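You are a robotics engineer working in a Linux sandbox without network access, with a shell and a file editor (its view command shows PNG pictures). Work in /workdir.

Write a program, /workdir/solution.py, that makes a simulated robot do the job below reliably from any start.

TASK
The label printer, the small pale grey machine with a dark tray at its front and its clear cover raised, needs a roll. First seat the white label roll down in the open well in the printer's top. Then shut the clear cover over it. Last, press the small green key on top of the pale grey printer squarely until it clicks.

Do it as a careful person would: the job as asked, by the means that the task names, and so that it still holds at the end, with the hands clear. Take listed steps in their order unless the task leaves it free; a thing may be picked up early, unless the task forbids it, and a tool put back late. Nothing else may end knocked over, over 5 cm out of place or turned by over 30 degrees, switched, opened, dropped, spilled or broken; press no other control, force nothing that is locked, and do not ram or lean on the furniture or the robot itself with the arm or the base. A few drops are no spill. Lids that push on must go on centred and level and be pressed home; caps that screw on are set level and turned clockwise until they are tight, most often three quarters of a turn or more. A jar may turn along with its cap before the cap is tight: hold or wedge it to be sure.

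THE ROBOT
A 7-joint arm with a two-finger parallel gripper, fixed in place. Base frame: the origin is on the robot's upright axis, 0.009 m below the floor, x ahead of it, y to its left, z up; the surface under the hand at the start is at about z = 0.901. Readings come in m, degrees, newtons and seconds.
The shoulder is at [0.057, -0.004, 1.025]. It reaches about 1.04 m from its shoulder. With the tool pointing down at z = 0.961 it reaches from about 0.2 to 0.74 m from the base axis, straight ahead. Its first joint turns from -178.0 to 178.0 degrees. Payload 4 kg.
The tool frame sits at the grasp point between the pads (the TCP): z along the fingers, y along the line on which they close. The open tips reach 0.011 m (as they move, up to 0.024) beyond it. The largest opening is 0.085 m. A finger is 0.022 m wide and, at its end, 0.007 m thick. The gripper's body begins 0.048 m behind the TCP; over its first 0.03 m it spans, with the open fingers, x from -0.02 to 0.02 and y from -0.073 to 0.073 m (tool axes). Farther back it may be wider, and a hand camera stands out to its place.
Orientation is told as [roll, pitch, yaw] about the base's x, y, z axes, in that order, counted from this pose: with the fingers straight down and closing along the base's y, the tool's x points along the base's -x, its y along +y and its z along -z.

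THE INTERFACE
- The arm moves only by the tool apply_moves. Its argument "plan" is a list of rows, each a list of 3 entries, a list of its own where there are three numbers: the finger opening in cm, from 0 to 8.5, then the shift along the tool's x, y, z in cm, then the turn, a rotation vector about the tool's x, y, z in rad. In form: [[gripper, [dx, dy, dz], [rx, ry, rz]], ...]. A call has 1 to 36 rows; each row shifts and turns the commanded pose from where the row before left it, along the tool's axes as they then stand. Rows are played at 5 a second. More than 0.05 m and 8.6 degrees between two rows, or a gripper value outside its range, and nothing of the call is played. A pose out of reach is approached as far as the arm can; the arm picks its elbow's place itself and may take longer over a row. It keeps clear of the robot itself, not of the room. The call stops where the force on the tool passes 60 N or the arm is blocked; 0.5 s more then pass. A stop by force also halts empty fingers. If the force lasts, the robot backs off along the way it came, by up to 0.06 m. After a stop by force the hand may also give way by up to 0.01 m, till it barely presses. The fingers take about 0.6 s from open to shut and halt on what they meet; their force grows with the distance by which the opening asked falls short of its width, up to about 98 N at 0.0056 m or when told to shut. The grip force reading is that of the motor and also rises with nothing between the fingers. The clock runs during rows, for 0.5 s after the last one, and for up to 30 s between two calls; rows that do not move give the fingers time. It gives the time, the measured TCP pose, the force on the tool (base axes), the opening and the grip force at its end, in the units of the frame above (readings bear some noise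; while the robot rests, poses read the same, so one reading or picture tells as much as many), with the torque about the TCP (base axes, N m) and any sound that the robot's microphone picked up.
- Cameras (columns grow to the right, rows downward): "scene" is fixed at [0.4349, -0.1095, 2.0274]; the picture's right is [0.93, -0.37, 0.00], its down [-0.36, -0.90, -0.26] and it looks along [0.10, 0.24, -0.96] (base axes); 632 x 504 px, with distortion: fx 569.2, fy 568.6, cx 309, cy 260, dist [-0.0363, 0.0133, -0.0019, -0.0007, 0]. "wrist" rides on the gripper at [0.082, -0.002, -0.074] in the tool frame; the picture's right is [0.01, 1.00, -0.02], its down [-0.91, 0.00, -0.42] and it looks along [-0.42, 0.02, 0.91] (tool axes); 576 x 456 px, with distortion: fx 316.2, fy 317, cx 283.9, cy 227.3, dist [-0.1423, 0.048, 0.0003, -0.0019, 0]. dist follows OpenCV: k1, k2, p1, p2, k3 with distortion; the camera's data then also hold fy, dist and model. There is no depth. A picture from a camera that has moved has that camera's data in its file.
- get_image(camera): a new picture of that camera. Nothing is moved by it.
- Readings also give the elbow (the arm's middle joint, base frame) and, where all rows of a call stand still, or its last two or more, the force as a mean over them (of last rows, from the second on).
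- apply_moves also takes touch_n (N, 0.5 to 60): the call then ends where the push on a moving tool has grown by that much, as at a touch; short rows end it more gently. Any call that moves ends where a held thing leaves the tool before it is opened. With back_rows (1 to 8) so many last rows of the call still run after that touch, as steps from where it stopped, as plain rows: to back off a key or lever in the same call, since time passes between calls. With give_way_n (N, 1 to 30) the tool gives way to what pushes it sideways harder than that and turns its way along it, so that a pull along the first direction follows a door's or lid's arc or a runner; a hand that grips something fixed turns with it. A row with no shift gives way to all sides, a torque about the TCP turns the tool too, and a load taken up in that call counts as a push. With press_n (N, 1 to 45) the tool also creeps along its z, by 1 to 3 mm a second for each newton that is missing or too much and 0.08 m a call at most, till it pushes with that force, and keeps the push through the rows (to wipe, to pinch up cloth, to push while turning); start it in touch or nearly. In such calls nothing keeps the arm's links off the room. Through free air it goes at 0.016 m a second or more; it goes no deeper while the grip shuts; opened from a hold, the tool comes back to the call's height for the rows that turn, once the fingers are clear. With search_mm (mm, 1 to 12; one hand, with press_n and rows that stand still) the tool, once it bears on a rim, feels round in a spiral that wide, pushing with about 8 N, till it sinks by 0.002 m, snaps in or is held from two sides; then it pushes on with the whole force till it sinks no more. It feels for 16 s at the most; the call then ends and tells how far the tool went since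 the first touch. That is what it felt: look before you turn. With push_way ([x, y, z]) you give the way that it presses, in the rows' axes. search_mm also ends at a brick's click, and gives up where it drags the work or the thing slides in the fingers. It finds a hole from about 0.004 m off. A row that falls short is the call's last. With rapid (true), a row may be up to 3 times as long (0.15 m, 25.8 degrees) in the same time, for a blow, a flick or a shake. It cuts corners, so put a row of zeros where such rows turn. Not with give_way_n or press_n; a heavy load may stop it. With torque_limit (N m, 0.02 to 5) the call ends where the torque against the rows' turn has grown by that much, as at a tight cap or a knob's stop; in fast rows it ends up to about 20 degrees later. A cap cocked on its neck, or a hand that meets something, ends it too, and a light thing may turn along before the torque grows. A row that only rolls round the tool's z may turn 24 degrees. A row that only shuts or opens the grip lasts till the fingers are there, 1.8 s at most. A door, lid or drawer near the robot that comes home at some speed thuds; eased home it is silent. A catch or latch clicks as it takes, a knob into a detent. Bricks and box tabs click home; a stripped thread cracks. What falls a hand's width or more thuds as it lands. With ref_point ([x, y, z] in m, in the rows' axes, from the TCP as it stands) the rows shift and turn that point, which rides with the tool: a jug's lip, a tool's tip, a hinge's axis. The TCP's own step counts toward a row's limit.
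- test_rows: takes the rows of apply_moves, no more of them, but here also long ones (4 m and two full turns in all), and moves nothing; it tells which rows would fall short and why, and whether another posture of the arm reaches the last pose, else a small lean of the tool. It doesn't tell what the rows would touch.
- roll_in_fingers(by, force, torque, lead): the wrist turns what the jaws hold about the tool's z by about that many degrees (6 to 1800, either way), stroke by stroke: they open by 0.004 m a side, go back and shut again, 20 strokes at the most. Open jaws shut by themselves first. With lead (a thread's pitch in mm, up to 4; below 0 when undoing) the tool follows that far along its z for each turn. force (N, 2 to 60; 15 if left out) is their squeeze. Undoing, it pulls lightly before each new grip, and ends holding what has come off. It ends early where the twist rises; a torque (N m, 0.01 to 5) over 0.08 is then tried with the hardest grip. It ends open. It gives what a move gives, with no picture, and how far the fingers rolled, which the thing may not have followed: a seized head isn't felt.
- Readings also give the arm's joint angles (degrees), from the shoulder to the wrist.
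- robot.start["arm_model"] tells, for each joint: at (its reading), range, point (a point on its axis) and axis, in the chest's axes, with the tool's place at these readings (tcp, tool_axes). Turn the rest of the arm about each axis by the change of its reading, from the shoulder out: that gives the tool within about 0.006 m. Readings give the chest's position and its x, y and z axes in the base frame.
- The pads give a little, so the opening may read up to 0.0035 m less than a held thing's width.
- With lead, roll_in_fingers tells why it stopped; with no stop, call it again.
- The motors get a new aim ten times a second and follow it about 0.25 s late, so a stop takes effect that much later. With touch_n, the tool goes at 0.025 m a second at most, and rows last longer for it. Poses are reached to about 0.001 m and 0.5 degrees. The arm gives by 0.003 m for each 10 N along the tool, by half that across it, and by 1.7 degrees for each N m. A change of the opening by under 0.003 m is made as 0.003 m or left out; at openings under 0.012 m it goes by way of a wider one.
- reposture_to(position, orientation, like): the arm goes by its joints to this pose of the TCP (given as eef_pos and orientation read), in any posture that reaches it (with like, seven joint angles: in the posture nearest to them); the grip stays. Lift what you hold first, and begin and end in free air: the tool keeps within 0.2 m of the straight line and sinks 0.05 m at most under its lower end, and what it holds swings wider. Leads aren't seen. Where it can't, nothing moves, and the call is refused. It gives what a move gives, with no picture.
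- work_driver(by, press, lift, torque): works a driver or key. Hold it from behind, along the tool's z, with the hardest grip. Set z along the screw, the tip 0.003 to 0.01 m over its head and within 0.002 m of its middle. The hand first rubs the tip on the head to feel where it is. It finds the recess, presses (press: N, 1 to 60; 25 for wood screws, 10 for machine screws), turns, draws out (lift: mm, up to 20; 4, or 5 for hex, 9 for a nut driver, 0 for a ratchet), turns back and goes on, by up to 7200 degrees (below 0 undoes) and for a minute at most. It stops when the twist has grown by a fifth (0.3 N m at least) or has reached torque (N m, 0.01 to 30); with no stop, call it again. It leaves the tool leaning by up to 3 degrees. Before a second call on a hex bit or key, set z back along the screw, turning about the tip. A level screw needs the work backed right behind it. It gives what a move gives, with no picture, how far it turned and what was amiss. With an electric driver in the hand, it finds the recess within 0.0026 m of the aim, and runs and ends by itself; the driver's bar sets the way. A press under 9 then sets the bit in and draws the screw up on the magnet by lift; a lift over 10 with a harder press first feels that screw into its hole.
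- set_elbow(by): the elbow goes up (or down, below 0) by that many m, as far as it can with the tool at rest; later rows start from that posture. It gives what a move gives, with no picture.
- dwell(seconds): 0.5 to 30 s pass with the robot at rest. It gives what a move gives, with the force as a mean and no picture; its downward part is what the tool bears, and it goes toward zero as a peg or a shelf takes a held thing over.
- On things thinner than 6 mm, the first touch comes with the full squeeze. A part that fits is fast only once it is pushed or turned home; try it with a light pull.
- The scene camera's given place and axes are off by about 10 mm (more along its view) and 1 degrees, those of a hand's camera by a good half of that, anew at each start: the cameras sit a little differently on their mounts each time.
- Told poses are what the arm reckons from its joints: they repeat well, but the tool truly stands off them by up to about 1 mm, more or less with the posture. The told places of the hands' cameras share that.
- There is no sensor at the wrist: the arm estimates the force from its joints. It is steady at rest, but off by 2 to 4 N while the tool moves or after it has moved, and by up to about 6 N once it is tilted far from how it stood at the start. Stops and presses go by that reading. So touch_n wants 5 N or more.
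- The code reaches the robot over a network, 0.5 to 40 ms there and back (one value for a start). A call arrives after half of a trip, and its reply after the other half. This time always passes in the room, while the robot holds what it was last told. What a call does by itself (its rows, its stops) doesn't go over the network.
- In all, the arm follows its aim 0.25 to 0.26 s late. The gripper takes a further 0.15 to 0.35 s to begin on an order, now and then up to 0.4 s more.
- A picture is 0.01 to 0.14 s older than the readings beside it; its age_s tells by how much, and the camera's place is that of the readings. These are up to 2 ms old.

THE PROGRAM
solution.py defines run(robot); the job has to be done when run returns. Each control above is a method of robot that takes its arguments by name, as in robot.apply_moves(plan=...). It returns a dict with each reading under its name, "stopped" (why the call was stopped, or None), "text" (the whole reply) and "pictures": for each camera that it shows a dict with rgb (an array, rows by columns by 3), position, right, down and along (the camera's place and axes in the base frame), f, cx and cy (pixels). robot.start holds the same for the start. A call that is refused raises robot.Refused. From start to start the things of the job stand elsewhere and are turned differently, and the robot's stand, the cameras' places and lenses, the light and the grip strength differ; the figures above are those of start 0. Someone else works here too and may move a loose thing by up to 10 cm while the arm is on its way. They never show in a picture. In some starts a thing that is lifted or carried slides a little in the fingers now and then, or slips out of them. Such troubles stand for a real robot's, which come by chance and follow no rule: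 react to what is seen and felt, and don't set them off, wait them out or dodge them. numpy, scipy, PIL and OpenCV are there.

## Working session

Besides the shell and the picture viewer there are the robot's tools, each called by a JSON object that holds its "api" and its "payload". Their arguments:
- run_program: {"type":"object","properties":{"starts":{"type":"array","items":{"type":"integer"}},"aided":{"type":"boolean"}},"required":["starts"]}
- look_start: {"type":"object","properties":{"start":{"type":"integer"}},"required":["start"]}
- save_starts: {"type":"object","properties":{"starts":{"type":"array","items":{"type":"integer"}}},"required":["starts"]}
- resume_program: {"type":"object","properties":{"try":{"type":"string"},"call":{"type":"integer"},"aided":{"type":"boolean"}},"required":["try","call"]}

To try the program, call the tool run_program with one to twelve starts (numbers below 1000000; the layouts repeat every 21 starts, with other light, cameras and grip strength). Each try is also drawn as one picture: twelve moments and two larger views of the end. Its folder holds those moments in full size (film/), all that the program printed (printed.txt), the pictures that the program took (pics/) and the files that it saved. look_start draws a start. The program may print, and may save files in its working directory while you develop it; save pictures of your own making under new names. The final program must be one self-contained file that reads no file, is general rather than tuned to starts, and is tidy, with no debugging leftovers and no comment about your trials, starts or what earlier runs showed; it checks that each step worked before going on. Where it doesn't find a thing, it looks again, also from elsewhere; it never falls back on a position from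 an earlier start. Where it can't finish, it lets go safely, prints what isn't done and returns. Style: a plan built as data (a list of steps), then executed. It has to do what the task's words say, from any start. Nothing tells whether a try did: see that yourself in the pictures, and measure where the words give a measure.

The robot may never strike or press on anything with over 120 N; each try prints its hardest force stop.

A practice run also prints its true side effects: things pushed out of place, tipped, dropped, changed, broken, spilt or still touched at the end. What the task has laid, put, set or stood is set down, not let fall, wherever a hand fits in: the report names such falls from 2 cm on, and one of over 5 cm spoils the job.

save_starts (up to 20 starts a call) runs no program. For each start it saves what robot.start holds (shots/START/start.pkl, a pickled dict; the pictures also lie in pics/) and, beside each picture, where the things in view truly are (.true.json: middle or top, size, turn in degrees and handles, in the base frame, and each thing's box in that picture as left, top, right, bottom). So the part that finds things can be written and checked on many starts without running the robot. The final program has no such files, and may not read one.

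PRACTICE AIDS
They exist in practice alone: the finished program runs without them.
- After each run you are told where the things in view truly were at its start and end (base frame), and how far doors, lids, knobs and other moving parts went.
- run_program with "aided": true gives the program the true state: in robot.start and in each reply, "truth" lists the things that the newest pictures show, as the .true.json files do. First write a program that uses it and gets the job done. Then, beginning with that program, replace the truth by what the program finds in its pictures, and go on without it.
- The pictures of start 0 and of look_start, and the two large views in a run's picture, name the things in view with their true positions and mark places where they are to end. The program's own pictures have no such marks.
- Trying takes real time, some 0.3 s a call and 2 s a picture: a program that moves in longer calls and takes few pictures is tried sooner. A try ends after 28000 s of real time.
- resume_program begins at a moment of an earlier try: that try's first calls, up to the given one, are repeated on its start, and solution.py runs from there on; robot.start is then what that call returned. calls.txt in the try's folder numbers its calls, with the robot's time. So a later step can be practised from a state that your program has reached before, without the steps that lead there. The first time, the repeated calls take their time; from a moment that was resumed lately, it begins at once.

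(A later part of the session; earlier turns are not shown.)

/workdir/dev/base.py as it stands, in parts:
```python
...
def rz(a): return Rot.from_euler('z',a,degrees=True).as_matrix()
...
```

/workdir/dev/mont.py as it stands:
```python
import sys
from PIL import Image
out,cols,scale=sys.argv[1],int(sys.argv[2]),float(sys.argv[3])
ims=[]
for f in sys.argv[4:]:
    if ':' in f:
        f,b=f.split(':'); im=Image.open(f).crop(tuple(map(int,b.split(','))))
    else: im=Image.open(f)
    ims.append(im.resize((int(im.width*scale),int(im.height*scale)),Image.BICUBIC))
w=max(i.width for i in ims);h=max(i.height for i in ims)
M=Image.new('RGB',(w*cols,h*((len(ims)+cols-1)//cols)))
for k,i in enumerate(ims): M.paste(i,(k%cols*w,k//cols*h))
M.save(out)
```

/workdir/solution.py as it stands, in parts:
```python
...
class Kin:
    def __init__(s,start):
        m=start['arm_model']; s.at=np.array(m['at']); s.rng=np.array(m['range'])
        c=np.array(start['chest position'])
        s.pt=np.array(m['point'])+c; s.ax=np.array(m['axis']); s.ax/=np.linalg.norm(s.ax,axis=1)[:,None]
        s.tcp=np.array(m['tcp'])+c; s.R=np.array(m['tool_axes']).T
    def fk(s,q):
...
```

```bash
cd /workdir; sed 's/"joints allow[^"]*",\? \?//' runs/003_start0/printed.txt | sed "s/'name'.*'centre'//; s/'axis'.*'now'/now/; s/'shut_open.*//" | cut -c1-220 | head -62; python3 dev/mont.py pics/a.png 4 .75 $(ls runs/003_start0/pics/*wrist.png | tail -n +2)
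```

```text
in hand [-0.0102  0.      0.03  ]
ik [  1.3212 -16.2986  -0.     113.2365 -13.7401  61.7037  33.9258] 1.730473890037477e-13
rep 9.3 [0.3662, 0.0735, 1.1103] [-0.2, 25.0, -149.4] F [0.6, -1.4, 0.9] w 0.0851 0.1 [  3 -16   1 113 -13  62  33] [] None
hold 10.2 [0.3663, 0.0734, 1.1103] [-0.2, 25.0, -149.4] F [0.6, -1.4, 0.9] w 0.0851 0.1 [  3 -16   1 113 -13  62  33] ['mean force: [0.61, -1.39, 0.88]', ] None
go [0.3661 0.0732 1.0005] 11.6 [0.3657, 0.0722, 1.0001] [0.0, 25.1, -148.7] F [-0.1, -1.9, 0.2] w 0.0759 0.0 [  6 -11   4 131 -18  39  42] [] None
hold 12.5 [0.3656, 0.0722, 1.0008] [0.1, 25.1, -148.7] F [0.1, -1.6, 0.2] w 0.0762 0.1 [  5 -11   4 131 -18  39  42] ['mean force: [0.09, -1.51, 0.21]', ] None
hold 13.4 [0.3656, 0.0722, 1.0007] [0.1, 25.1, -148.7] F [0.2, -1.6, 0.2] w 0.0762 0.0 [  5 -11   4 131 -18  39  42] ['mean force: [0.1, -1.52, 0.23]', ] None
go [0.3661 0.0732 0.9605] 15.0 [0.3661, 0.0733, 0.9603] [0.0, 25.1, -148.7] F [1.6, -1.8, 1.1] w 0.0759 0.1 [  7  -6   5 137 -24  30  48] [] None
hold 17.1 [0.3666, 0.0735, 0.9607] [0.2, 24.7, -148.7] F [2.4, -0.8, 1.3] w 0.0644 95.1 [  7  -6   5 136 -22  30  46] ['mean force: [2.11, -0.8, 1.11]', ] None
go [0.3661 0.0732 1.1105] 19.2 [0.3653, 0.0731, 1.1103] [0.2, 25.2, -149.2] F [0.3, -1.4, -2.4] w 0.0644 95.2 [  2 -17   0 114 -13  61  33] [] None
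{: [0.368, 0.075, 1.079], 'size': [0.064, 0.056, 0.056], 'yaw': -59.0, 'tilt': 0, 'foot_top_z': [1.051, 1.107]}
go [0.8026 0.1097 1.0745] 22.8 [0.8034, 0.1104, 1.0739] [-0.3, 24.8, -175.0] F [0.4, -1.8, -0.2] w 0.0644 95.2 [ 9 48  1 34  0 74 -4] [] None
hold 23.7 [0.8027, 0.1106, 1.0737] [-0.3, 24.8, -175.0] F [-0.3, -1.5, -1.0] w 0.0644 94.7 [ 9 47  1 34  0 74 -4] ['mean force: [-0.09, -1.64, -0.94]', ] None
go [0.8026 0.1097 1.0745] 24.4 [0.803, 0.1094, 1.0743] [-0.1, 25.2, -174.9] F [1.1, -1.4, -1.3] w 0.0644 94.5 [ 9 47  1 35  0 73 -4] [] None
{: [0.806, 0.11, 1.044], 'size': [0.064, 0.056, 0.056], 'yaw': -85.0, 'tilt': 0, 'foot_top_z': [1.015, 1.072]}
go [0.8026 0.1097 1.0045] 28.0 [0.8023, 0.1098, 1.0156] [0.3, 25.1, -175.1] F [1.3, -0.6, 0.4] w 0.0644 94.1 [10 47  2 47  1 62 -4] ["stopped in row 14: the force on the tool changed by as much as was asked; the commande
{: [0.806, 0.11, 0.985], 'size': [0.064, 0.056, 0.056], 'yaw': -85.0, 'tilt': 0, 'foot_top_z': [0.957, 1.013]}
hold 29.0 [0.8023, 0.1098, 1.0156] [0.3, 25.1, -175.1] F [0.9, -0.7, 0.2] w 0.0644 95.0 [10 47  2 47  1 62 -4] ['mean force: [0.95, -0.65, 0.36]', ] None
go [0.8023 0.1098 1.0176] 30.0 [0.8028, 0.1096, 1.0173] [0.0, 24.7, -174.7] F [0.1, -1.6, 0.7] w 0.0644 94.5 [ 9 47  1 45  1 63 -4] [] None
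hold 31.5 [0.803, 0.1095, 1.0177] [0.0, 24.7, -174.8] F [-0.3, -1.8, 0.4] w 0.0696 0.0 [ 9 47  1 45  1 63 -4] ['mean force: [-0.28, -1.64, 0.42]', ] None
{: [0.806, 0.11, 0.973], 'size': [0.064, 0.056, 0.056], 'yaw': -85.0, 'tilt': 0, 'foot_top_z': [0.945, 1.001]}
go [0.793  0.1086 1.0577] 33.1 [0.7927, 0.1088, 1.058] [-0.2, 25.4, -175.4] F [-0.6, -0.4, -0.1] w 0.0696 0.0 [10 44  1 44  1 67 -4] [] None
go [0.8901 0.1175 1.1547] 35.8 [0.8608, 0.1149, 1.1497] [0.1, 35.2, -174.8] F [0.9, -0.5, 1.0] w 0.0 74.6 [ 9 58  9  2 -6 85 -3] ['out of reach, approached as far as the arm can: row 6 (row 6: joint 4 at its end (1 is at
go [0.8901 0.1175 1.1097] 37.7 [0.8763, 0.1164, 1.1246] [0.2, 35.5, -174.9] F [0.6, -0.6, 1.0] w 0.0 74.0 [  9  60  14   2 -11  82  -3] ['out of reach, approached as far as the arm can: row 4 (row 4: joint 4 at its end (
go [0.8428 0.1134 1.1219] 40.4 [0.8428, 0.1138, 1.1216] [0.1, 35.2, -174.9] F [1.0, -0.8, 1.5] w 0.0 73.9 [ 16  47  24  34 -19  67   3] [] None
{: [0.849, 0.114, 1.051], 'handles': [[0.838, 0.113, 1.1]], 'moves': 'turns', now: 76.6, 
go [0.8126 0.1107 1.1157] 42.2 [0.8128, 0.1102, 1.1166] [-0.2, 34.8, -175.0] F [-0.4, -1.3, 0.3] w 0.0 73.8 [ 18  41  24  46 -18  61   4] [] None
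{: [0.836, 0.113, 1.049], 'handles': [[0.812, 0.11, 1.093]], 'moves': 'turns', now: 59.7, 
go [0.7864 0.1084 1.0995] 44.0 [0.7861, 0.1084, 1.0991] [-0.2, 34.8, -175.0] F [1.0, -0.9, 2.5] w 0.0 74.2 [ 20  36  24  58 -17  54   6] [] None
{: [0.823, 0.111, 1.042], 'handles': [[0.785, 0.108, 1.075]], 'moves': 'turns', now: 39.8, 
go [0.7673 0.1068 1.0753] 45.8 [0.7668, 0.1062, 1.0752] [0.1, 35.2, -174.9] F [-0.3, -2.9, 1.3] w 0.0 87.7 [ 22  33  23  67 -16  47   6] [] None
{: [0.813, 0.11, 1.031], 'handles': [[0.766, 0.106, 1.049]], 'moves': 'turns', now: 20.4, 
go [0.7603 0.1061 1.0581] 47.5 [0.7612, 0.1067, 1.0573] [0.1, 35.1, -175.3] F [0.8, -1.3, -0.5] w 0.0 73.2 [ 24  33  25  71 -18  44   7] [] None
{: [0.807, 0.11, 1.019], 'handles': [[0.758, 0.106, 1.022]], 'moves': 'turns', now: 2.8, 
go [0.7612 0.1067 1.0553] 48.3 [0.7614, 0.1064, 1.056] [0.1, 35.1, -174.9] F [-0.1, -2.8, 1.0] w 0.0 73.6 [ 23  33  24  71 -18  43   8] [] None
hold 49.2 [0.7614, 0.1065, 1.0559] [0.1, 35.1, -174.9] F [-0.1, -2.7, 1.0] w 0.0 73.8 [ 23  33  24  71 -18  43   8] ['mean force: [-0.15, -2.73, 0.96]', ] None
go [0.7614 0.1065 1.0539] 50.0 [0.7614, 0.1064, 1.0549] [-0.2, 34.7, -175.0] F [-0.3, -2.0, 2.7] w 0.0 87.4 [ 23  34  24  71 -18  44   8] [] None
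hold 50.9 [0.7613, 0.1064, 1.0547] [-0.2, 34.7, -175.0] F [0.1, -1.9, 3.3] w 0.0 87.2 [ 23  34  24  71 -18  44   8] ['mean force: [-0.07, -1.91, 3.09]', ] None
go [0.7613 0.1064 1.0527] 51.6 [0.761, 0.1064, 1.0544] [0.1, 35.3, -174.9] F [-0.7, -1.6, 3.6] w 0.0 87.5 [ 23  33  24  72 -18  42   8] [] None
hold 52.6 [0.7608, 0.1065, 1.0544] [0.0, 35.3, -174.9] F [-0.8, -1.6, 3.7] w 0.0 87.9 [ 23  33  24  72 -18  42   8] ['mean force: [-0.76, -1.6, 3.72]', ] None
go [0.7608 0.1065 1.0524] 53.3 [0.7606, 0.1065, 1.0539] [0.0, 35.5, -174.9] F [-0.9, -1.7, 5.5] w 0.0 87.6 [ 23  33  24  72 -18  42   8] [] None
hold 54.2 [0.7606, 0.1065, 1.0539] [0.0, 35.5, -174.9] F [-1.0, -1.8, 5.7] w 0.0 87.5 [ 23  33  24  72 -18  42   8] ['mean force: [-1.0, -1.76, 5.59]', ] None
go [0.7606 0.1065 1.0519] 55.0 [0.7603, 0.1065, 1.0519] [0.0, 34.6, -175.4] F [-2.0, -1.4, 7.1] w 0.0 87.8 [ 23  34  24  71 -18  43   7] ['heard: click'] None
hold 55.9 [0.7603, 0.1065, 1.0517] [0.0, 34.6, -175.4] F [-1.9, -1.3, 7.0] w 0.0 87.0 [ 23  34  24  71 -18  44   7] ['mean force: [-1.86, -1.33, 7.06]', ] None
go [0.7603 0.1065 1.0497] 56.6 [0.7601, 0.1064, 1.0516] [-0.1, 35.0, -174.9] F [-2.0, -0.2, 7.8] w 0.0 87.6 [ 23  33  24  72 -18  43   8] [] None
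hold 57.5 [0.7601, 0.1064, 1.0516] [-0.1, 35.0, -174.9] F [-2.0, -0.3, 8.0] w 0.0 87.4 [ 23  33  24  72 -18  43   8] ['mean force: [-2.0, -0.33, 7.99]', ] None
go [0.7601 0.1064 1.0496] 58.3 [0.7601, 0.1064, 1.0515] [-0.1, 35.1, -174.9] F [-4.2, -0.1, 10.2] w 0.0 87.3 [ 23  33  24  72 -18  42   8] [] None
hold 59.2 [0.7601, 0.1064, 1.0515] [-0.1, 35.1, -174.9] F [-4.3, -0.1, 10.1] w 0.0 87.4 [ 23  33  24  72 -18  42   8] ['mean force: [-4.26, -0.16, 10.2]', ] None
go [0.7601 0.1064 1.0495] 59.9 [0.76, 0.1064, 1.0515] [-0.1, 35.4, -174.9] F [-2.6, -0.4, 12.2] w 0.0 87.6 [ 23  33  24  72 -18  42   8] [] None
hold 60.9 [0.76, 0.1064, 1.0515] [-0.1, 35.3, -174.9] F [-2.7, -0.3, 12.0] w 0.0 87.6 [ 23  33  24  72 -18  42   8] ['mean force: [-2.69, -0.39, 11.96]', ] None
go [0.76   0.1064 1.0495] 61.7 [0.7601, 0.1065, 1.0515] [0.0, 35.1, -175.2] F [-4.4, -1.5, 14.2] w 0.0 87.3 [ 23  33  24  72 -18  42   7] [] None
hold 62.6 [0.7601, 0.1065, 1.0515] [0.0, 35.2, -175.3] F [-5.2, -1.5, 14.7] w 0.0 87.8 [ 23  33  24  72 -18  42   7] ['mean force: [-5.15, -1.52, 14.75]', ] None
go [0.7601 0.1065 1.0495] 63.3 [0.7602, 0.1066, 1.0515] [0.4, 34.9, -174.6] F [-3.2, -2.6, 16.5] w 0.0 87.4 [ 23  34  24  72 -18  43   8] [] None
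hold 64.3 [0.7602, 0.1065, 1.0515] [0.2, 34.9, -174.8] F [-3.0, -2.6, 16.1] w 0.0 87.6 [ 23  33  24  72 -18  43   8] ['mean force: [-2.92, -2.58, 16.13]', ] None
go [0.7602 0.1065 1.1015] 65.2 [0.7613, 0.1071, 1.0874] [0.3, 34.1, -174.8] F [1.2, -1.5, 0.4] w 0.0 73.7 [ 23  33  25  65 -16  50   6] [] None
{: [0.807, 0.11, 1.017], 'handles': [[0.757, 0.106, 1.017]], 'moves': 'turns', now: -0.0, 
go [0.7387 0.0677 1.0418] 68.6 [0.7382, 0.0668, 1.042] [-8.1, -0.3, 95.0] F [2.3, -1.7, 1.2] w 0.0 73.7 [ 13  53  36  28 -30  96 -82] [] None
go [0.7382 0.0668 1.0405] 69.3 [0.7385, 0.068, 1.0413] [-7.9, 0.2, 95.1] F [0.0, -0.7, 1.1] w 0.0 73.1 [ 14  53  36  27 -30  96 -82] [] None
go [0.7385 0.068  1.0398] 70.1 [0.7387, 0.0673, 1.0386] [-7.9, 0.2, 95.1] F [-0.5, -0.2, 1.5] w 0.0 73.2 [ 14  53  36  28 -30  96 -82] [] None
go [0.7387 0.0673 1.0371] 70.8 [0.7386, 0.0677, 1.0379] [-8.1, -0.3, 94.6] F [0.4, -0.9, 2.8] w 0.0 73.5 [ 14  52  36  29 -30  95 -82] [] None
go [0.7386 0.0677 1.0364] 71.5 [0.7385, 0.067, 1.0362] [-8.1, -0.3, 95.1] F [0.8, -2.3, 1.3] w 0.0 74.1 [ 14  52  36  29 -30  94 -82] [] None
go [0.7385 0.067  1.0347] 72.2 [0.7386, 0.0673, 1.0347] [-7.9, 0.2, 95.1] F [1.9, -2.0, 0.0] w 0.0 74.1 [ 14  53  36  29 -30  95 -82] [] None
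```

View /workdir/pics/a.png

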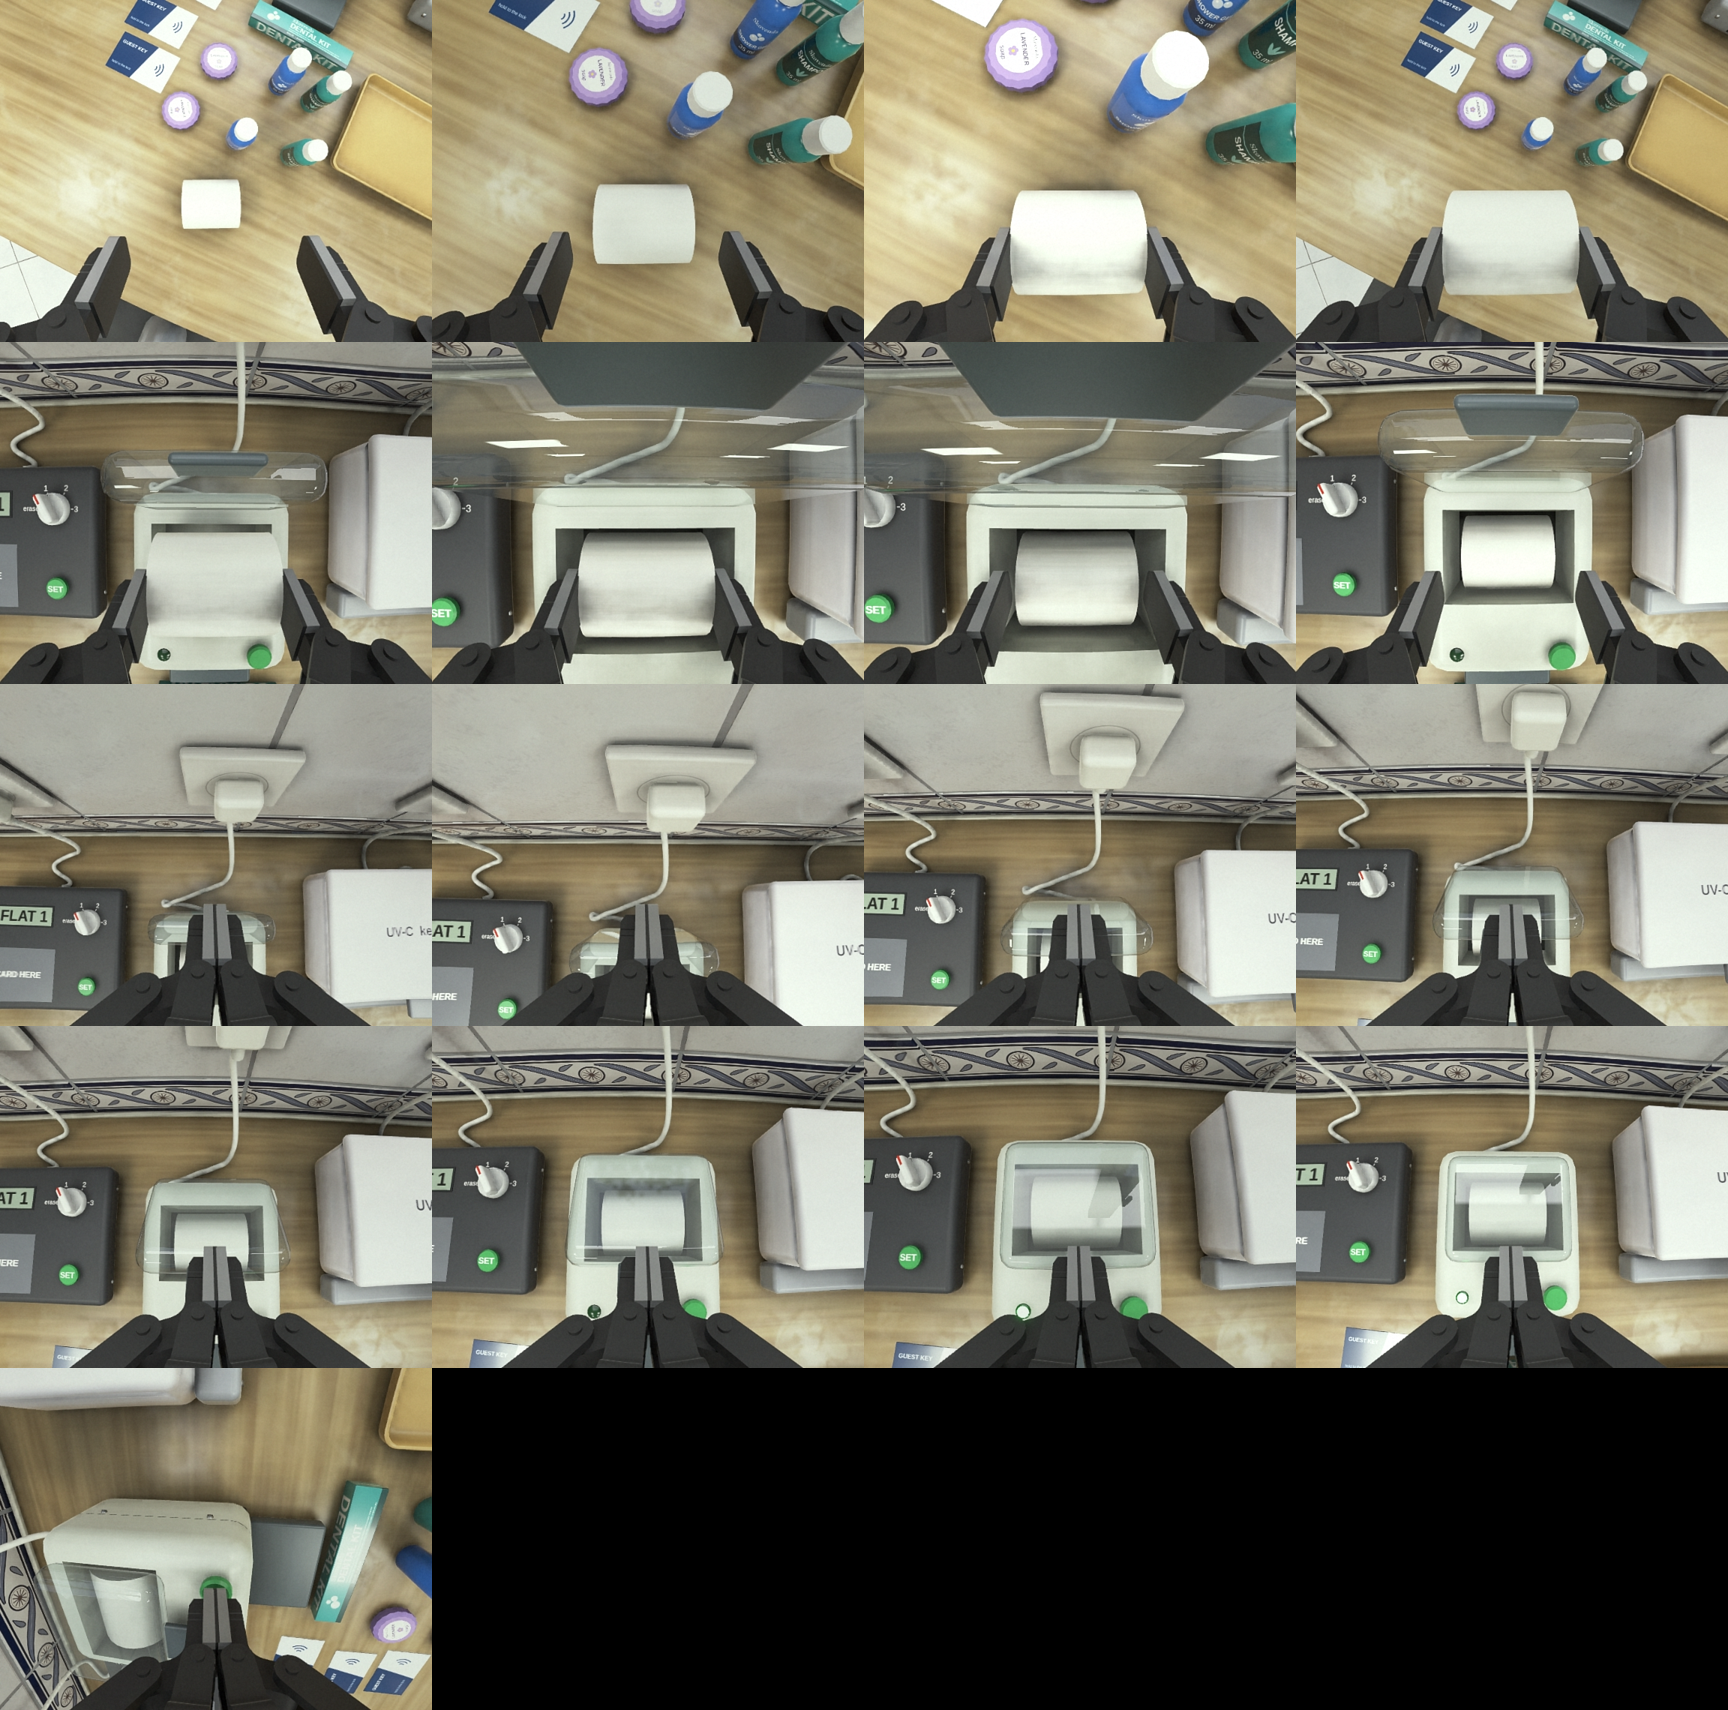

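```bash
cd /workdir; grep -h "stopped in\|out of reach" runs/003_start0/printed.txt | cut -c130-900; python3 -c "
import pickle
L=pickle.load(open('runs/003_start0/log.pkl','rb'))
ks=set()
for r in L:
    ks|=set(r)
    if 'heard' in r: print(repr(r['heard']))
print(ks); print([r['taken'] for r in L if 'taken' in r][:2])
"
```

```text
4] ["joints allow a turn about the tool's z of: [190.0, -200.0]", "stopped in row 14: the force on the tool changed by as much as was asked; the commanded pose now lies on the row's line, as far along as the tool got"] stopped in row 14: the force on the tool changed by as much as was asked; the commanded pose now lies on the row's line, as far along as the tool got
['out of reach, approached as far as the arm can: row 6 (row 6: joint 4 at its end (1 is at the shoulder); short by 0.03 m and 0.0 degrees)', "joints allow a turn about the tool's z of: [170.0, -170.0]"] None
2  -3] ['out of reach, approached as far as the arm can: row 4 (row 4: joint 4 at its end (1 is at the shoulder); short by 0.01 m and 0.0 degrees)', "joints allow a turn about the tool's z of: [170.0, -170.0]"] None
'click'
'click'
{'text', 'grasp_force', 'chest axes', 'joint angles', 'taken', 'ft_torque', 'eef_pos', 'force', 'arm_model', "joints allow a turn about the tool's z of", 'orientation', 'heard', 't', 'chest position', 'stopped', 'truth', 'pictures', 'gripper_width', 'stopped in row 14', 'out of reach, approached as far as the arm can', 'mean force', 'elbow'}
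['', '']
```

{"api": "save_starts", "payload": {"starts": [21,22,23,24,25,26,27,28,29,30,31,32,33,34,35,36,37,38,39,40]}}

```text
shots/21: start.pkl, pics/000_scene.true.json, pics/000_wrist.true.json
shots/22: start.pkl, pics/000_scene.true.json, pics/000_wrist.true.json
shots/23: start.pkl, pics/000_scene.true.json, pics/000_wrist.true.json
shots/24: start.pkl, pics/000_scene.true.json, pics/000_wrist.true.json
shots/25: start.pkl, pics/000_scene.true.json, pics/000_wrist.true.json
shots/26: start.pkl, pics/000_scene.true.json, pics/000_wrist.true.json
shots/27: start.pkl, pics/000_scene.true.json, pics/000_wrist.true.json
shots/28: start.pkl, pics/000_scene.true.json, pics/000_wrist.true.json
shots/29: start.pkl, pics/000_scene.true.json, pics/000_wrist.true.json
shots/30: start.pkl, pics/000_scene.true.json, pics/000_wrist.true.json
shots/31: start.pkl, pics/000_scene.true.json, pics/000_wrist.true.json
shots/32: start.pkl, pics/000_scene.true.json, pics/000_wrist.true.json
shots/33: start.pkl, pics/000_scene.true.json, pics/000_wrist.true.json
shots/34: start.pkl, pics/000_scene.true.json, pics/000_wrist.true.json
shots/35: start.pkl, pics/000_scene.true.json, pics/000_wrist.true.json
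shots/36: start.pkl, pics/000_scene.true.json, pics/000_wrist.true.json
shots/37: start.pkl, pics/000_scene.true.json, pics/000_wrist.true.json
shots/38: start.pkl, pics/000_scene.true.json, pics/000_wrist.true.json
shots/39: start.pkl, pics/000_scene.true.json, pics/000_wrist.true.json
shots/40: start.pkl, pics/000_scene.true.json, pics/000_wrist.true.json
```

{"api": "save_starts", "payload": {"starts": [42,43,44,45,46,47,48,49,50,51,52,53,54,55,56,57,58,59,60,61]}}

```text
shots/42: start.pkl, pics/000_scene.true.json, pics/000_wrist.true.json
shots/43: start.pkl, pics/000_scene.true.json, pics/000_wrist.true.json
shots/44: start.pkl, pics/000_scene.true.json, pics/000_wrist.true.json
shots/45: start.pkl, pics/000_scene.true.json, pics/000_wrist.true.json
shots/46: start.pkl, pics/000_scene.true.json, pics/000_wrist.true.json
shots/47: start.pkl, pics/000_scene.true.json, pics/000_wrist.true.json
shots/48: start.pkl, pics/000_scene.true.json, pics/000_wrist.true.json
shots/49: start.pkl, pics/000_scene.true.json, pics/000_wrist.true.json
shots/50: start.pkl, pics/000_scene.true.json, pics/000_wrist.true.json
shots/51: start.pkl, pics/000_scene.true.json, pics/000_wrist.true.json
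shots/52: start.pkl, pics/000_scene.true.json, pics/000_wrist.true.json
shots/53: start.pkl, pics/000_scene.true.json, pics/000_wrist.true.json
shots/54: start.pkl, pics/000_scene.true.json, pics/000_wrist.true.json
shots/55: start.pkl, pics/000_scene.true.json, pics/000_wrist.true.json
shots/56: start.pkl, pics/000_scene.true.json, pics/000_wrist.true.json
shots/57: start.pkl, pics/000_scene.true.json, pics/000_wrist.true.json
shots/58: start.pkl, pics/000_scene.true.json, pics/000_wrist.true.json
shots/59: start.pkl, pics/000_scene.true.json, pics/000_wrist.true.json
shots/60: start.pkl, pics/000_scene.true.json, pics/000_wrist.true.json
shots/61: start.pkl, pics/000_scene.true.json, pics/000_wrist.true.json
```

```bash
cd /workdir; cat > dev/data.py <<'E'
import json,pickle,os,numpy as np
def shot(s):
    d=pickle.load(open(f'/workdir/shots/{s}/start.pkl','rb')); T={}
    for c in ('wrist','scene'):
        for t in json.load(open(f'/workdir/shots/{s}/pics/000_{c}.true.json'))['things']: T[t['name']]=t
    return d,T
def shots(): return sorted(int(x) for x in os.listdir('/workdir/shots'))
E
cat > dev/t3.py <<'E'
from data import *; from base import *
for s in sorted(shots(),key=lambda s:(s%21,s)):
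    d,T=shot(s); r=T.get('label roll',{}); w=T.get('label roll well'); c=T['label roll cover']; k=T['print key']
    if s%21<7: print(s,d['eef_pos'],d['pictures']['scene']['position'],r.get('centre'),r.get('yaw'),r.get('size'),w and w['size'],k['centre'],c['now'])
    if r.get('tilt',1)!=0: print('tilt',s,r)
A=[]
for s in shots():
    d,T=shot(s); r=T.get('label roll',{}); w=T.get('label roll well'); c=T['label roll cover']; k=T['print key']
    if not w or not r: continue
    h=np.degrees(np.arctan2(-c['axis'][0],c['axis'][1])); W=np.array(w['top'])
    sc=np.linalg.norm((np.array(c['pivot'])-k['centre'])[:2])/.1174
    A.append(np.r_[sc,np.r_[rz(-h)@(np.array(c['pivot'])-W),rz(-h)@(np.array(k['handles'][0])-W),w['size'],r['size'][:2],W[2]-r['foot_top_z'][0],r['foot_top_z'][0]]/sc])
A=np.array(A); print(A.mean(0),A.std(0),A[:,0].min(),A[:,0].max(),sep='\n')
E
python3 dev/t3.py
```

```text
0 [0.3702, -0.2731, 1.2083] [ 0.4349 -0.1095  2.0274] [0.369, 0.075, 0.929] -59.0 [0.064, 0.056, 0.056] [0.089, 0.064] [0.742, 0.068, 1.009] 91.5
21 [0.3246, 0.3255, 1.208] [0.3467 0.3317 1.996 ] [0.369, 0.075, 0.929] -59.0 [0.064, 0.056, 0.056] [0.089, 0.064] [0.742, 0.067, 1.009] 91.5
42 [0.3097, 0.3505, 1.2082] [0.2774 0.1945 1.9974] [0.369, 0.075, 0.929] -59.0 [0.064, 0.056, 0.056] [0.089, 0.064] [0.742, 0.067, 1.009] 91.5
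1 [0.4561, 0.0574, 1.1049] [ 0.5526 -0.1867  1.8598] [0.372, -0.039, 0.839] -133.0 [0.059, 0.052, 0.052] [0.082, 0.059] [0.691, -0.083, 0.913] 97.5
22 [0.3745, -0.0377, 1.1302] [0.3697 0.2578 1.8194] [0.372, -0.039, 0.839] -133.0 [0.059, 0.052, 0.052] [0.082, 0.059] [0.691, -0.083, 0.913] 97.5
43 [0.3679, -0.0785, 1.1394] [0.5856 0.0694 1.8659] [0.372, -0.039, 0.839] -133.0 [0.059, 0.052, 0.052] [0.082, 0.059] [0.691, -0.083, 0.913] 97.5
2 [0.4131, -0.2025, 1.1314] [0.523  0.2489 1.8739] [0.366, 0.031, 0.863] -68.0 [0.06, 0.052, 0.052] [0.083, 0.06] [0.721, 0.008, 0.938] 100.0
23 [0.3758, -0.0258, 1.2073] [0.1647 0.1045 1.8567] [0.366, 0.031, 0.863] -68.0 [0.06, 0.052, 0.052] None [0.721, 0.008, 0.938] 100.0
44 [0.3662, 0.0881, 1.2123] [ 0.6273 -0.066   1.9028] [0.366, 0.031, 0.863] -68.0 [0.06, 0.052, 0.052] [0.083, 0.06] [0.721, 0.008, 0.938] 100.0
3 [0.2577, -0.2743, 1.1479] [ 0.1198 -0.4334  1.865 ] [0.212, -0.316, 0.821] 127.0 [0.058, 0.051, 0.051] [0.081, 0.058] [0.42, -0.633, 0.893] 90.3
24 [0.1044, -0.3614, 1.2008] [ 0.2656 -0.3568  1.8811] [0.212, -0.316, 0.821] 127.0 [0.058, 0.051, 0.051] [0.081, 0.058] [0.42, -0.633, 0.893] 90.3
45 [-0.0551, -0.3722, 1.1481] [-0.0176 -0.5557  1.8611] [0.212, -0.316, 0.821] 127.0 [0.058, 0.051, 0.051] [0.081, 0.058] [0.42, -0.633, 0.893] 90.3
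4 [0.3754, 0.0235, 1.2114] [ 0.4404 -0.2797  1.9735] [0.333, -0.047, 0.93] -162.0 [0.065, 0.057, 0.057] [0.09, 0.065] [0.689, -0.109, 1.011] 100.0
25 [0.3489, -0.1398, 1.2113] [0.5539 0.0002 1.9986] [0.333, -0.047, 0.93] -162.0 [0.065, 0.057, 0.057] [0.09, 0.065] [0.689, -0.109, 1.011] 100.0
46 [0.3721, -0.0527, 1.2122] [0.4072 0.187  1.9717] [0.333, -0.047, 0.93] -162.0 [0.065, 0.057, 0.057] [0.09, 0.065] [0.689, -0.109, 1.011] 100.0
5 [0.323, -0.193, 1.189] [0.3064 0.347  2.1263] [0.433, -0.017, 0.826] 43.0 [0.058, 0.05, 0.05] [0.08, 0.058] [0.75, 0.009, 0.898] 93.3
26 [0.3763, 0.0077, 1.1662] [0.4027 0.1459 1.8414] [0.433, -0.017, 0.826] 43.0 [0.058, 0.05, 0.05] [0.08, 0.058] [0.75, 0.009, 0.898] 93.3
47 [0.4049, 0.2436, 1.0878] [0.3585 0.0604 1.8545] [0.433, -0.017, 0.826] 43.0 [0.058, 0.05, 0.05] [0.08, 0.058] [0.75, 0.009, 0.898] 93.3
6 [0.3603, -0.2853, 1.1587] [0.4423 0.1031 1.815 ] [0.402, -0.097, 0.813] -177.0 [0.057, 0.05, 0.05] [0.08, 0.057] [0.734, -0.139, 0.884] 89.8
27 [0.3762, -0.0044, 1.1676] [ 0.3919 -0.2341  1.8314] [0.402, -0.097, 0.813] -177.0 [0.057, 0.05, 0.05] [0.08, 0.057] [0.734, -0.139, 0.884] 89.8
48 [0.2666, -0.2661, 1.1149] [ 0.4224 -0.1146  1.8567] [0.402, -0.097, 0.813] -177.0 [0.057, 0.05, 0.05] [0.08, 0.057] [0.734, -0.139, 0.884] 89.8
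[ 0.954   0.0434 -0.0002  0.062  -0.0683 -0.0364  0.0671  0.089   0.064   0.064   0.056   0.0436  0.8884]
[0.0479 0.0004 0.0004 0.0004 0.0004 0.0005 0.0003 0.0004 0.0004 0.0004 0.0003 0.0005 0.0077]
0.8966062941697285
1.0440929022258314
```

```bash
cd /workdir; mkdir -p src; cat > src/p0_head.py <<'E'
"""Load the label printer: seat the roll in the well, shut the clear cover, press the green key."""
from collections import namedtuple

import cv2
import numpy as np
from scipy import ndimage
from scipy.optimize import least_squares
from scipy.spatial import cKDTree
from scipy.spatial.transform import Rotation

UP = np.array([0.0, 0.0, 1.0])
TOOL_DOWN = np.diag([-1.0, 1.0, -1.0])


class Failed(Exception):
    """A step did not work out."""


# ---------------------------------------------------------------- geometry

def turn(axis, degrees):
    return Rotation.from_euler(axis, degrees, degrees=True).as_matrix()


def rotation_vector(matrix):
    return Rotation.from_matrix(matrix).as_rotvec()


def rotation_matrix(vector):
    return Rotation.from_rotvec(vector).as_matrix()


def direction(heading):
    return turn("z", heading)[:, 0]


def heading_of(vector):
    return float(np.degrees(np.arctan2(vector[1], vector[0])))


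def wrap(degrees, period=360.0):
    return (degrees + period / 2) % period - period / 2


def attitude(heading, lean, spin=0.0):
    """Tool axes with the fingers leaning toward a heading; without spin the camera is on that side."""
    return turn("z", heading) @ turn("y", -lean) @ turn("z", 180 + spin) @ TOOL_DOWN


E
cat > src/p3_arm.py <<'E'
# ---------------------------------------------------------------- the arm

OPEN = 0.085
PAD_HALF_WIDTH = 0.011


def tip_reach(opening):
    """How far the fingertips stand beyond the TCP."""
    return float(np.interp(opening, [0.0, 0.02, 0.04, 0.064, OPEN], [0.024, 0.0237, 0.022, 0.0175, 0.011]))


def heel(opening):
    """The edge of the fingertips that is lowest when the tool leans, in tool axes."""
    return np.array([-PAD_HALF_WIDTH, 0.0, tip_reach(opening)])


class Arm:
    """Moves the tool through poses in the base frame and keeps track of the commanded pose."""

    def __init__(self, robot):
        self.robot = robot
        model = robot.start["arm_model"]
        chest = np.array(robot.start["chest position"])
        self.rest_angles = np.array(model["at"])
        self.limits = np.array(model["range"]).T
        self.joint_points = np.array(model["point"]) + chest
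        self.joint_axes = np.array(model["axis"])
        self.rest_pose = np.array(model["tcp"]) + chest, np.array(model["tool_axes"]).T
        shoulder, elbow, wrist = self.joint_points[[1, 3, 5]]
        self.shoulder = np.r_[self.joint_points[0, :2], shoulder[2]]
        self.span = np.linalg.norm(elbow - shoulder) + np.linalg.norm(wrist - elbow)
        self.hand_length = np.linalg.norm(self.rest_pose[0] - wrist)
        self.reply = robot.start
        self.aim = self.pose
        self.opening = OPEN
        self.clicks = 0

    @property
    def pose(self):
        return np.array(self.reply["eef_pos"]), turn("xyz", self.reply["orientation"]) @ TOOL_DOWN

    @property
    def width(self):
        return self.reply["gripper_width"]

    def bearing(self, point):
        return heading_of(point - self.shoulder)

    def reaches(self, position, axes, spare=0.02):
        wrist = position - self.hand_length * axes[:, 2]
        return 0.36 * self.span < np.linalg.norm(wrist - self.shoulder) < self.span - spare

    def forward(self, angles):
        position, axes = self.rest_pose
        turns = rotation_matrix(self.joint_axes * np.radians(angles - self.rest_angles)[:, None])
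        for point, matrix in zip(self.joint_points[::-1], turns[::-1]):
            position, axes = matrix @ (position - point) + point, matrix @ axes
        return position, axes

    def posture(self, position, axes):
        """Joint angles for a pose, with the elbow up and the wrist not flipped."""
        def misfit(angles):
            there, turned = self.forward(angles)
            return np.r_[100 * (there - position), 30 * rotation_vector(turned @ axes.T), 0.01 * angles[2]]

        bearing = self.bearing(position)
        guess = [bearing, 20, 0, 70, 0, 70, wrap(heading_of(axes[:, 0]) - bearing)]
        return least_squares(misfit, np.clip(guess, *(0.99 * self.limits)), bounds=self.limits).x

    def reposture(self, position, axes):
        """Go to a pose by the joints; both ends have to lie in free air."""
        orientation = Rotation.from_matrix(axes @ TOOL_DOWN).as_euler("xyz", degrees=True)
        self.reply = self.robot.reposture_to(position=position.tolist(), orientation=orientation.tolist(),
                                             like=self.posture(position, axes).tolist())
        self.aim = position, axes
        self.settle_aim()
        if self.reply["stopped"]:
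            raise Failed(self.reply["stopped"])

    def settle_aim(self):
        """In free air the tool stands where it is aimed, up to a small scatter."""
        (position, axes), (aim, aim_axes) = self.pose, self.aim
        shift, twist = position - aim, rotation_vector(aim_axes.T @ axes)
        share = 0.25 if np.linalg.norm(shift) < 0.0025 and np.linalg.norm(twist) < 0.02 else 1.0
        self.aim = aim + share * shift, aim_axes @ rotation_matrix(share * twist)

    def play(self, rows, **options):
        """Play rows; tell why they stopped, or None."""
        for first in range(0, len(rows), 36):
            self.reply = self.robot.apply_moves(plan=rows[first:first + 36], **options)
            self.clicks += "click" in str(self.reply.get("heard", ""))
            if self.reply["stopped"]:
                break
        return self.reply["stopped"]

    def follow(self, poses, step, **options):
        """Go straight from pose to pose, by at most step a row; tell why the tool stopped, or None."""
        position, axes = self.aim
        rows = []
        for goal, goal_axes in poses:
            shift, twist = goal - position, rotation_vector(axes.T @ goal_axes)
            count = int(max(np.linalg.norm(shift) / step, np.linalg.norm(twist) / np.radians(7))) + 1
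            for _ in range(count):
                rows.append([100 * self.opening, (100 * axes.T @ shift / count).tolist(), (twist / count).tolist()])
                axes = axes @ rotation_matrix(twist / count)
            position = goal
        self.aim = position, axes
        return self.play(rows, **options)

    def move(self, *poses, step=0.035):
        """Go through free air."""
        stopped = self.follow(poses, step)
        self.settle_aim()
        if stopped:
            raise Failed(stopped)

    def feel(self, *poses, force, step=0.004):
        """Go until the push on the tool has grown by force; tell whether it has."""
        stopped = self.follow(poses, step, touch_n=force)
        if stopped:
            self.settle_aim()
        return bool(stopped)

    def shifted(self, shift):
        return self.aim[0] + shift, self.aim[1]

    def rise_to(self, height):
        """Lift the tool, drawing it in toward the shoulder as far as the reach demands."""
        position, axes = self.shifted(UP * max(height - self.aim[0][2], 0.0))
        inward = -direction(self.bearing(position))
        back = next((b for b in np.arange(0, 0.3, 0.01) if self.reaches(position + b * inward, axes, 0.008)), 0.0)
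        if height > self.aim[0][2] + 0.002:
            self.move((position + back * inward, axes), step=0.025)

    def grip(self, opening):
        self.opening = float(np.clip(opening, 0.0, OPEN))
        self.play([[100 * self.opening, [0, 0, 0], [0, 0, 0]]] * 2)


E
cat > dev/hook.py <<'E'

import pickle as _pk
np.set_printoptions(precision=4,suppress=True,linewidth=200)
class Spy:
    def __init__(s,r): s._r=r; s.start=r.start; s.log=[('start',{},r.start)]
    def __getattr__(s,n):
        f=getattr(s._r,n)
        if n=='Refused': return f
        def g(**k):
            r=f(**k); s.log.append((n,k,r))
            if 'eef_pos' in r:
                extra=[l[:90] for l in r['text'].split('\n') if l.split(':')[0] not in ('t','eef_pos','orientation','force','ft_torque','gripper_width','grasp_force','joint angles','elbow','chest position','chest axes','mean force',"joints allow a turn about the tool's z of")]
                s.lines.append(f"{len(s.log)-1} {n[:5]} {len(k.get('plan',[]))} t{r['t']} {r['eef_pos']} {r['orientation']} F{r['force']} w{r['gripper_width']} {np.round(r['joint angles']).astype(int)} {extra}")
            else: s.lines.append(f"{len(s.log)-1} {n} {k.get('camera')}")
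            return r
        return g
    lines=[]
    def save(s):
        _pk.dump(s.log,open('log.pkl','wb')); open('trace.txt','w').write('\n'.join(s.lines)+'\n')
E
cat > dev/e3.py <<'E'
def truth(r):
    return {x['name']:x for x in r['truth']}
def run(robot):
    robot=Spy(robot)
    try: go(robot)
    finally: robot.save()
def go(robot):
    a=Arm(robot); Z=UP
    T=truth(robot.start)
    def pic(tag,c='wrist'):
        r=robot.get_image(camera=c); r['tag']=tag; T.update(truth(r)); return r
    p0,R0=a.pose; w=robot.start['pictures']['wrist']; cp=R0.T@(w['position']-p0); ca=R0.T@(w['along']-.1*w['down']); ca/=np.linalg.norm(ca)
    def look(t,d,R): return t-R@(cp+d*ca),R
    def lk(t,d,h,l,sp):
        while not a.reaches(*look(t,d,attitude(h,l,sp))) and l<70: l+=2
        return look(t,d,attitude(h,l,sp))
    c=T['label roll cover']; piv=np.array(c['pivot']); key=np.array(T['print key']['handles'][0])
    h=np.degrees(np.arctan2(-c['axis'][0],c['axis'][1])); s=np.linalg.norm((piv-key)[:2])/.1174; u=direction(h)
    rim=piv-u*.0434*s-Z*.002; b=a.bearing(key)
    top=max(p0[2],1.2)
    a.rise_to(top)
    a.reposture(np.r_[(key-direction(b)*.2)[:2],top],attitude(b,35)); pic('far')
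    t=rim-u*.025
    a.move(lk(t,.30,h,35,0)); pic('p0')
    a.move(lk(t,.24,h+35,28,35)); pic('p1')
    a.move(lk(t,.22,h,35,0)); pic('p2')
    a.move(lk(t,.24,h-35,28,-35)); pic('p3')
    roll=np.array(T['label roll']['centre']); b=a.bearing(roll)
    a.move(look(roll+direction(b)*.12,.32,attitude(b,15))); pic('r0')
    for attempt in range(3):
        roll=np.array(T['label roll']['centre']);L,D,_=T['label roll']['size']
        a.move(look(roll,.30,attitude(b,15))); pic('r1')
        rh=wrap(T['label roll']['yaw']+90-b,180)+b
        roll=np.array(T['label roll']['centre'])
        W=attitude(h,30); inh=heel(L)+W.T@(u*.006-Z*(D/2-.016))
        G=attitude(rh,12); p=roll-G@inh
        a.move((p+Z*.08,G)); pic('r2')
        if np.linalg.norm(roll-T['label roll']['centre'])<.002: break
        print('moved',roll,T['label roll'])
    a.grip(L+.012)
    print('touch',a.feel((p,G),force=8,step=.01)); pic('r3'); print(roll,T['label roll']['centre'])
    a.grip(L-.006); pic('h0')
    a.rise_to(rim[2]+.09); pic('h1'); print('inh',inh,a.pose[1].T@(T['label roll']['centre']-a.pose[0]))
    if 'label roll well' in T: rim=np.array(T['label roll well']['top'])+Z*.06*s
    q=rim+Z*(D/2+.012)-W@inh
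    a.move((q+Z*.02-u*.07,W)); pic('h2'); print(a.pose[1].T@(T['label roll']['centre']-a.pose[0]))
    a.move((q,W)); pic('h3'); i2=a.pose[1].T@(T['label roll']['centre']-a.pose[0]); print(i2)
    if np.linalg.norm(i2-inh)>.002:
        q=rim+Z*(D/2+.012)-W@i2; a.move((q,W))
    print('touch',a.feel((q-Z*.075,W),force=8)); pic('h4'); print('fall',T['label roll']['foot_top_z'][0]-rim[2]+.06*s,'tipdepth',rim[2]-(a.pose[0]+a.pose[1]@heel(L))[2])
    a.move(a.shifted(Z*.0015)); a.grip(a.width+.005)
    a.move(a.shifted(Z*.015),a.shifted(Z*.05-u*.02)); a.grip(OPEN)
    a.move(lk(t,.22,h,35,0)); pic('seated')
    def arc(t,C,r=.088*s,o=.013*s):
        t=np.radians(t); return piv+r*(-u*np.cos(t)+Z*np.sin(t))+o*(u*np.sin(t)+Z*np.cos(t))-C@heel(0),C
    for l in range(30,70,2):
        C=attitude(h,l); ways=[arc(60,C,.135*s),arc(95,C,.118*s),arc(108,C,.112*s),arc(112,C)]
        if all(a.reaches(*x) for x in ways): break
    a.grip(0); a.move(*ways[:3]); print('lean',l,a.feel(ways[3],force=8))
    print('arc',a.feel(*[arc(t,C) for t in np.arange(108,7,-5)],force=20,step=.01),a.clicks); pic('c0'); print(T['label roll cover']['now'])
    for f in (12,25,45):
        a.feel(a.shifted(-Z*.05),force=f,step=.0015); print('press',f,a.clicks,(a.pose[0]+a.pose[1]@heel(0)-rim)[2]/s,a.reply['force'])
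        if a.clicks: break
    a.move(a.shifted(Z*.06)); a.grip(OPEN); a.move(lk(t,.22,h,35,0)); pic('shut'); a.grip(0)
    for l in range(0,30):
        K=attitude(h,l,90); k=key-K@[0,0,.024]+u*.003*min(l/3,1)
        if a.reaches(k+Z*.015,K,.008): break
    a.move((k+Z*.04-u*.015,K),(k+Z*.008,K)); pic('key'); a.clicks=0
    for f in (8,20,40):
        a.feel(a.shifted(-Z*.035),force=f,step=.001); print('key',l,f,a.clicks,a.pose[0]-k,a.reply['force'])
        if a.clicks: break
    a.move((k+Z*.01,K),(k+Z*.05-u*.03,K)); a.grip(OPEN); a.move(lk(t,.28,h,35,0)); pic('end')
E
cat src/p0_head.py src/p3_arm.py dev/hook.py dev/e3.py > solution.py
```

```text
(no output)
```

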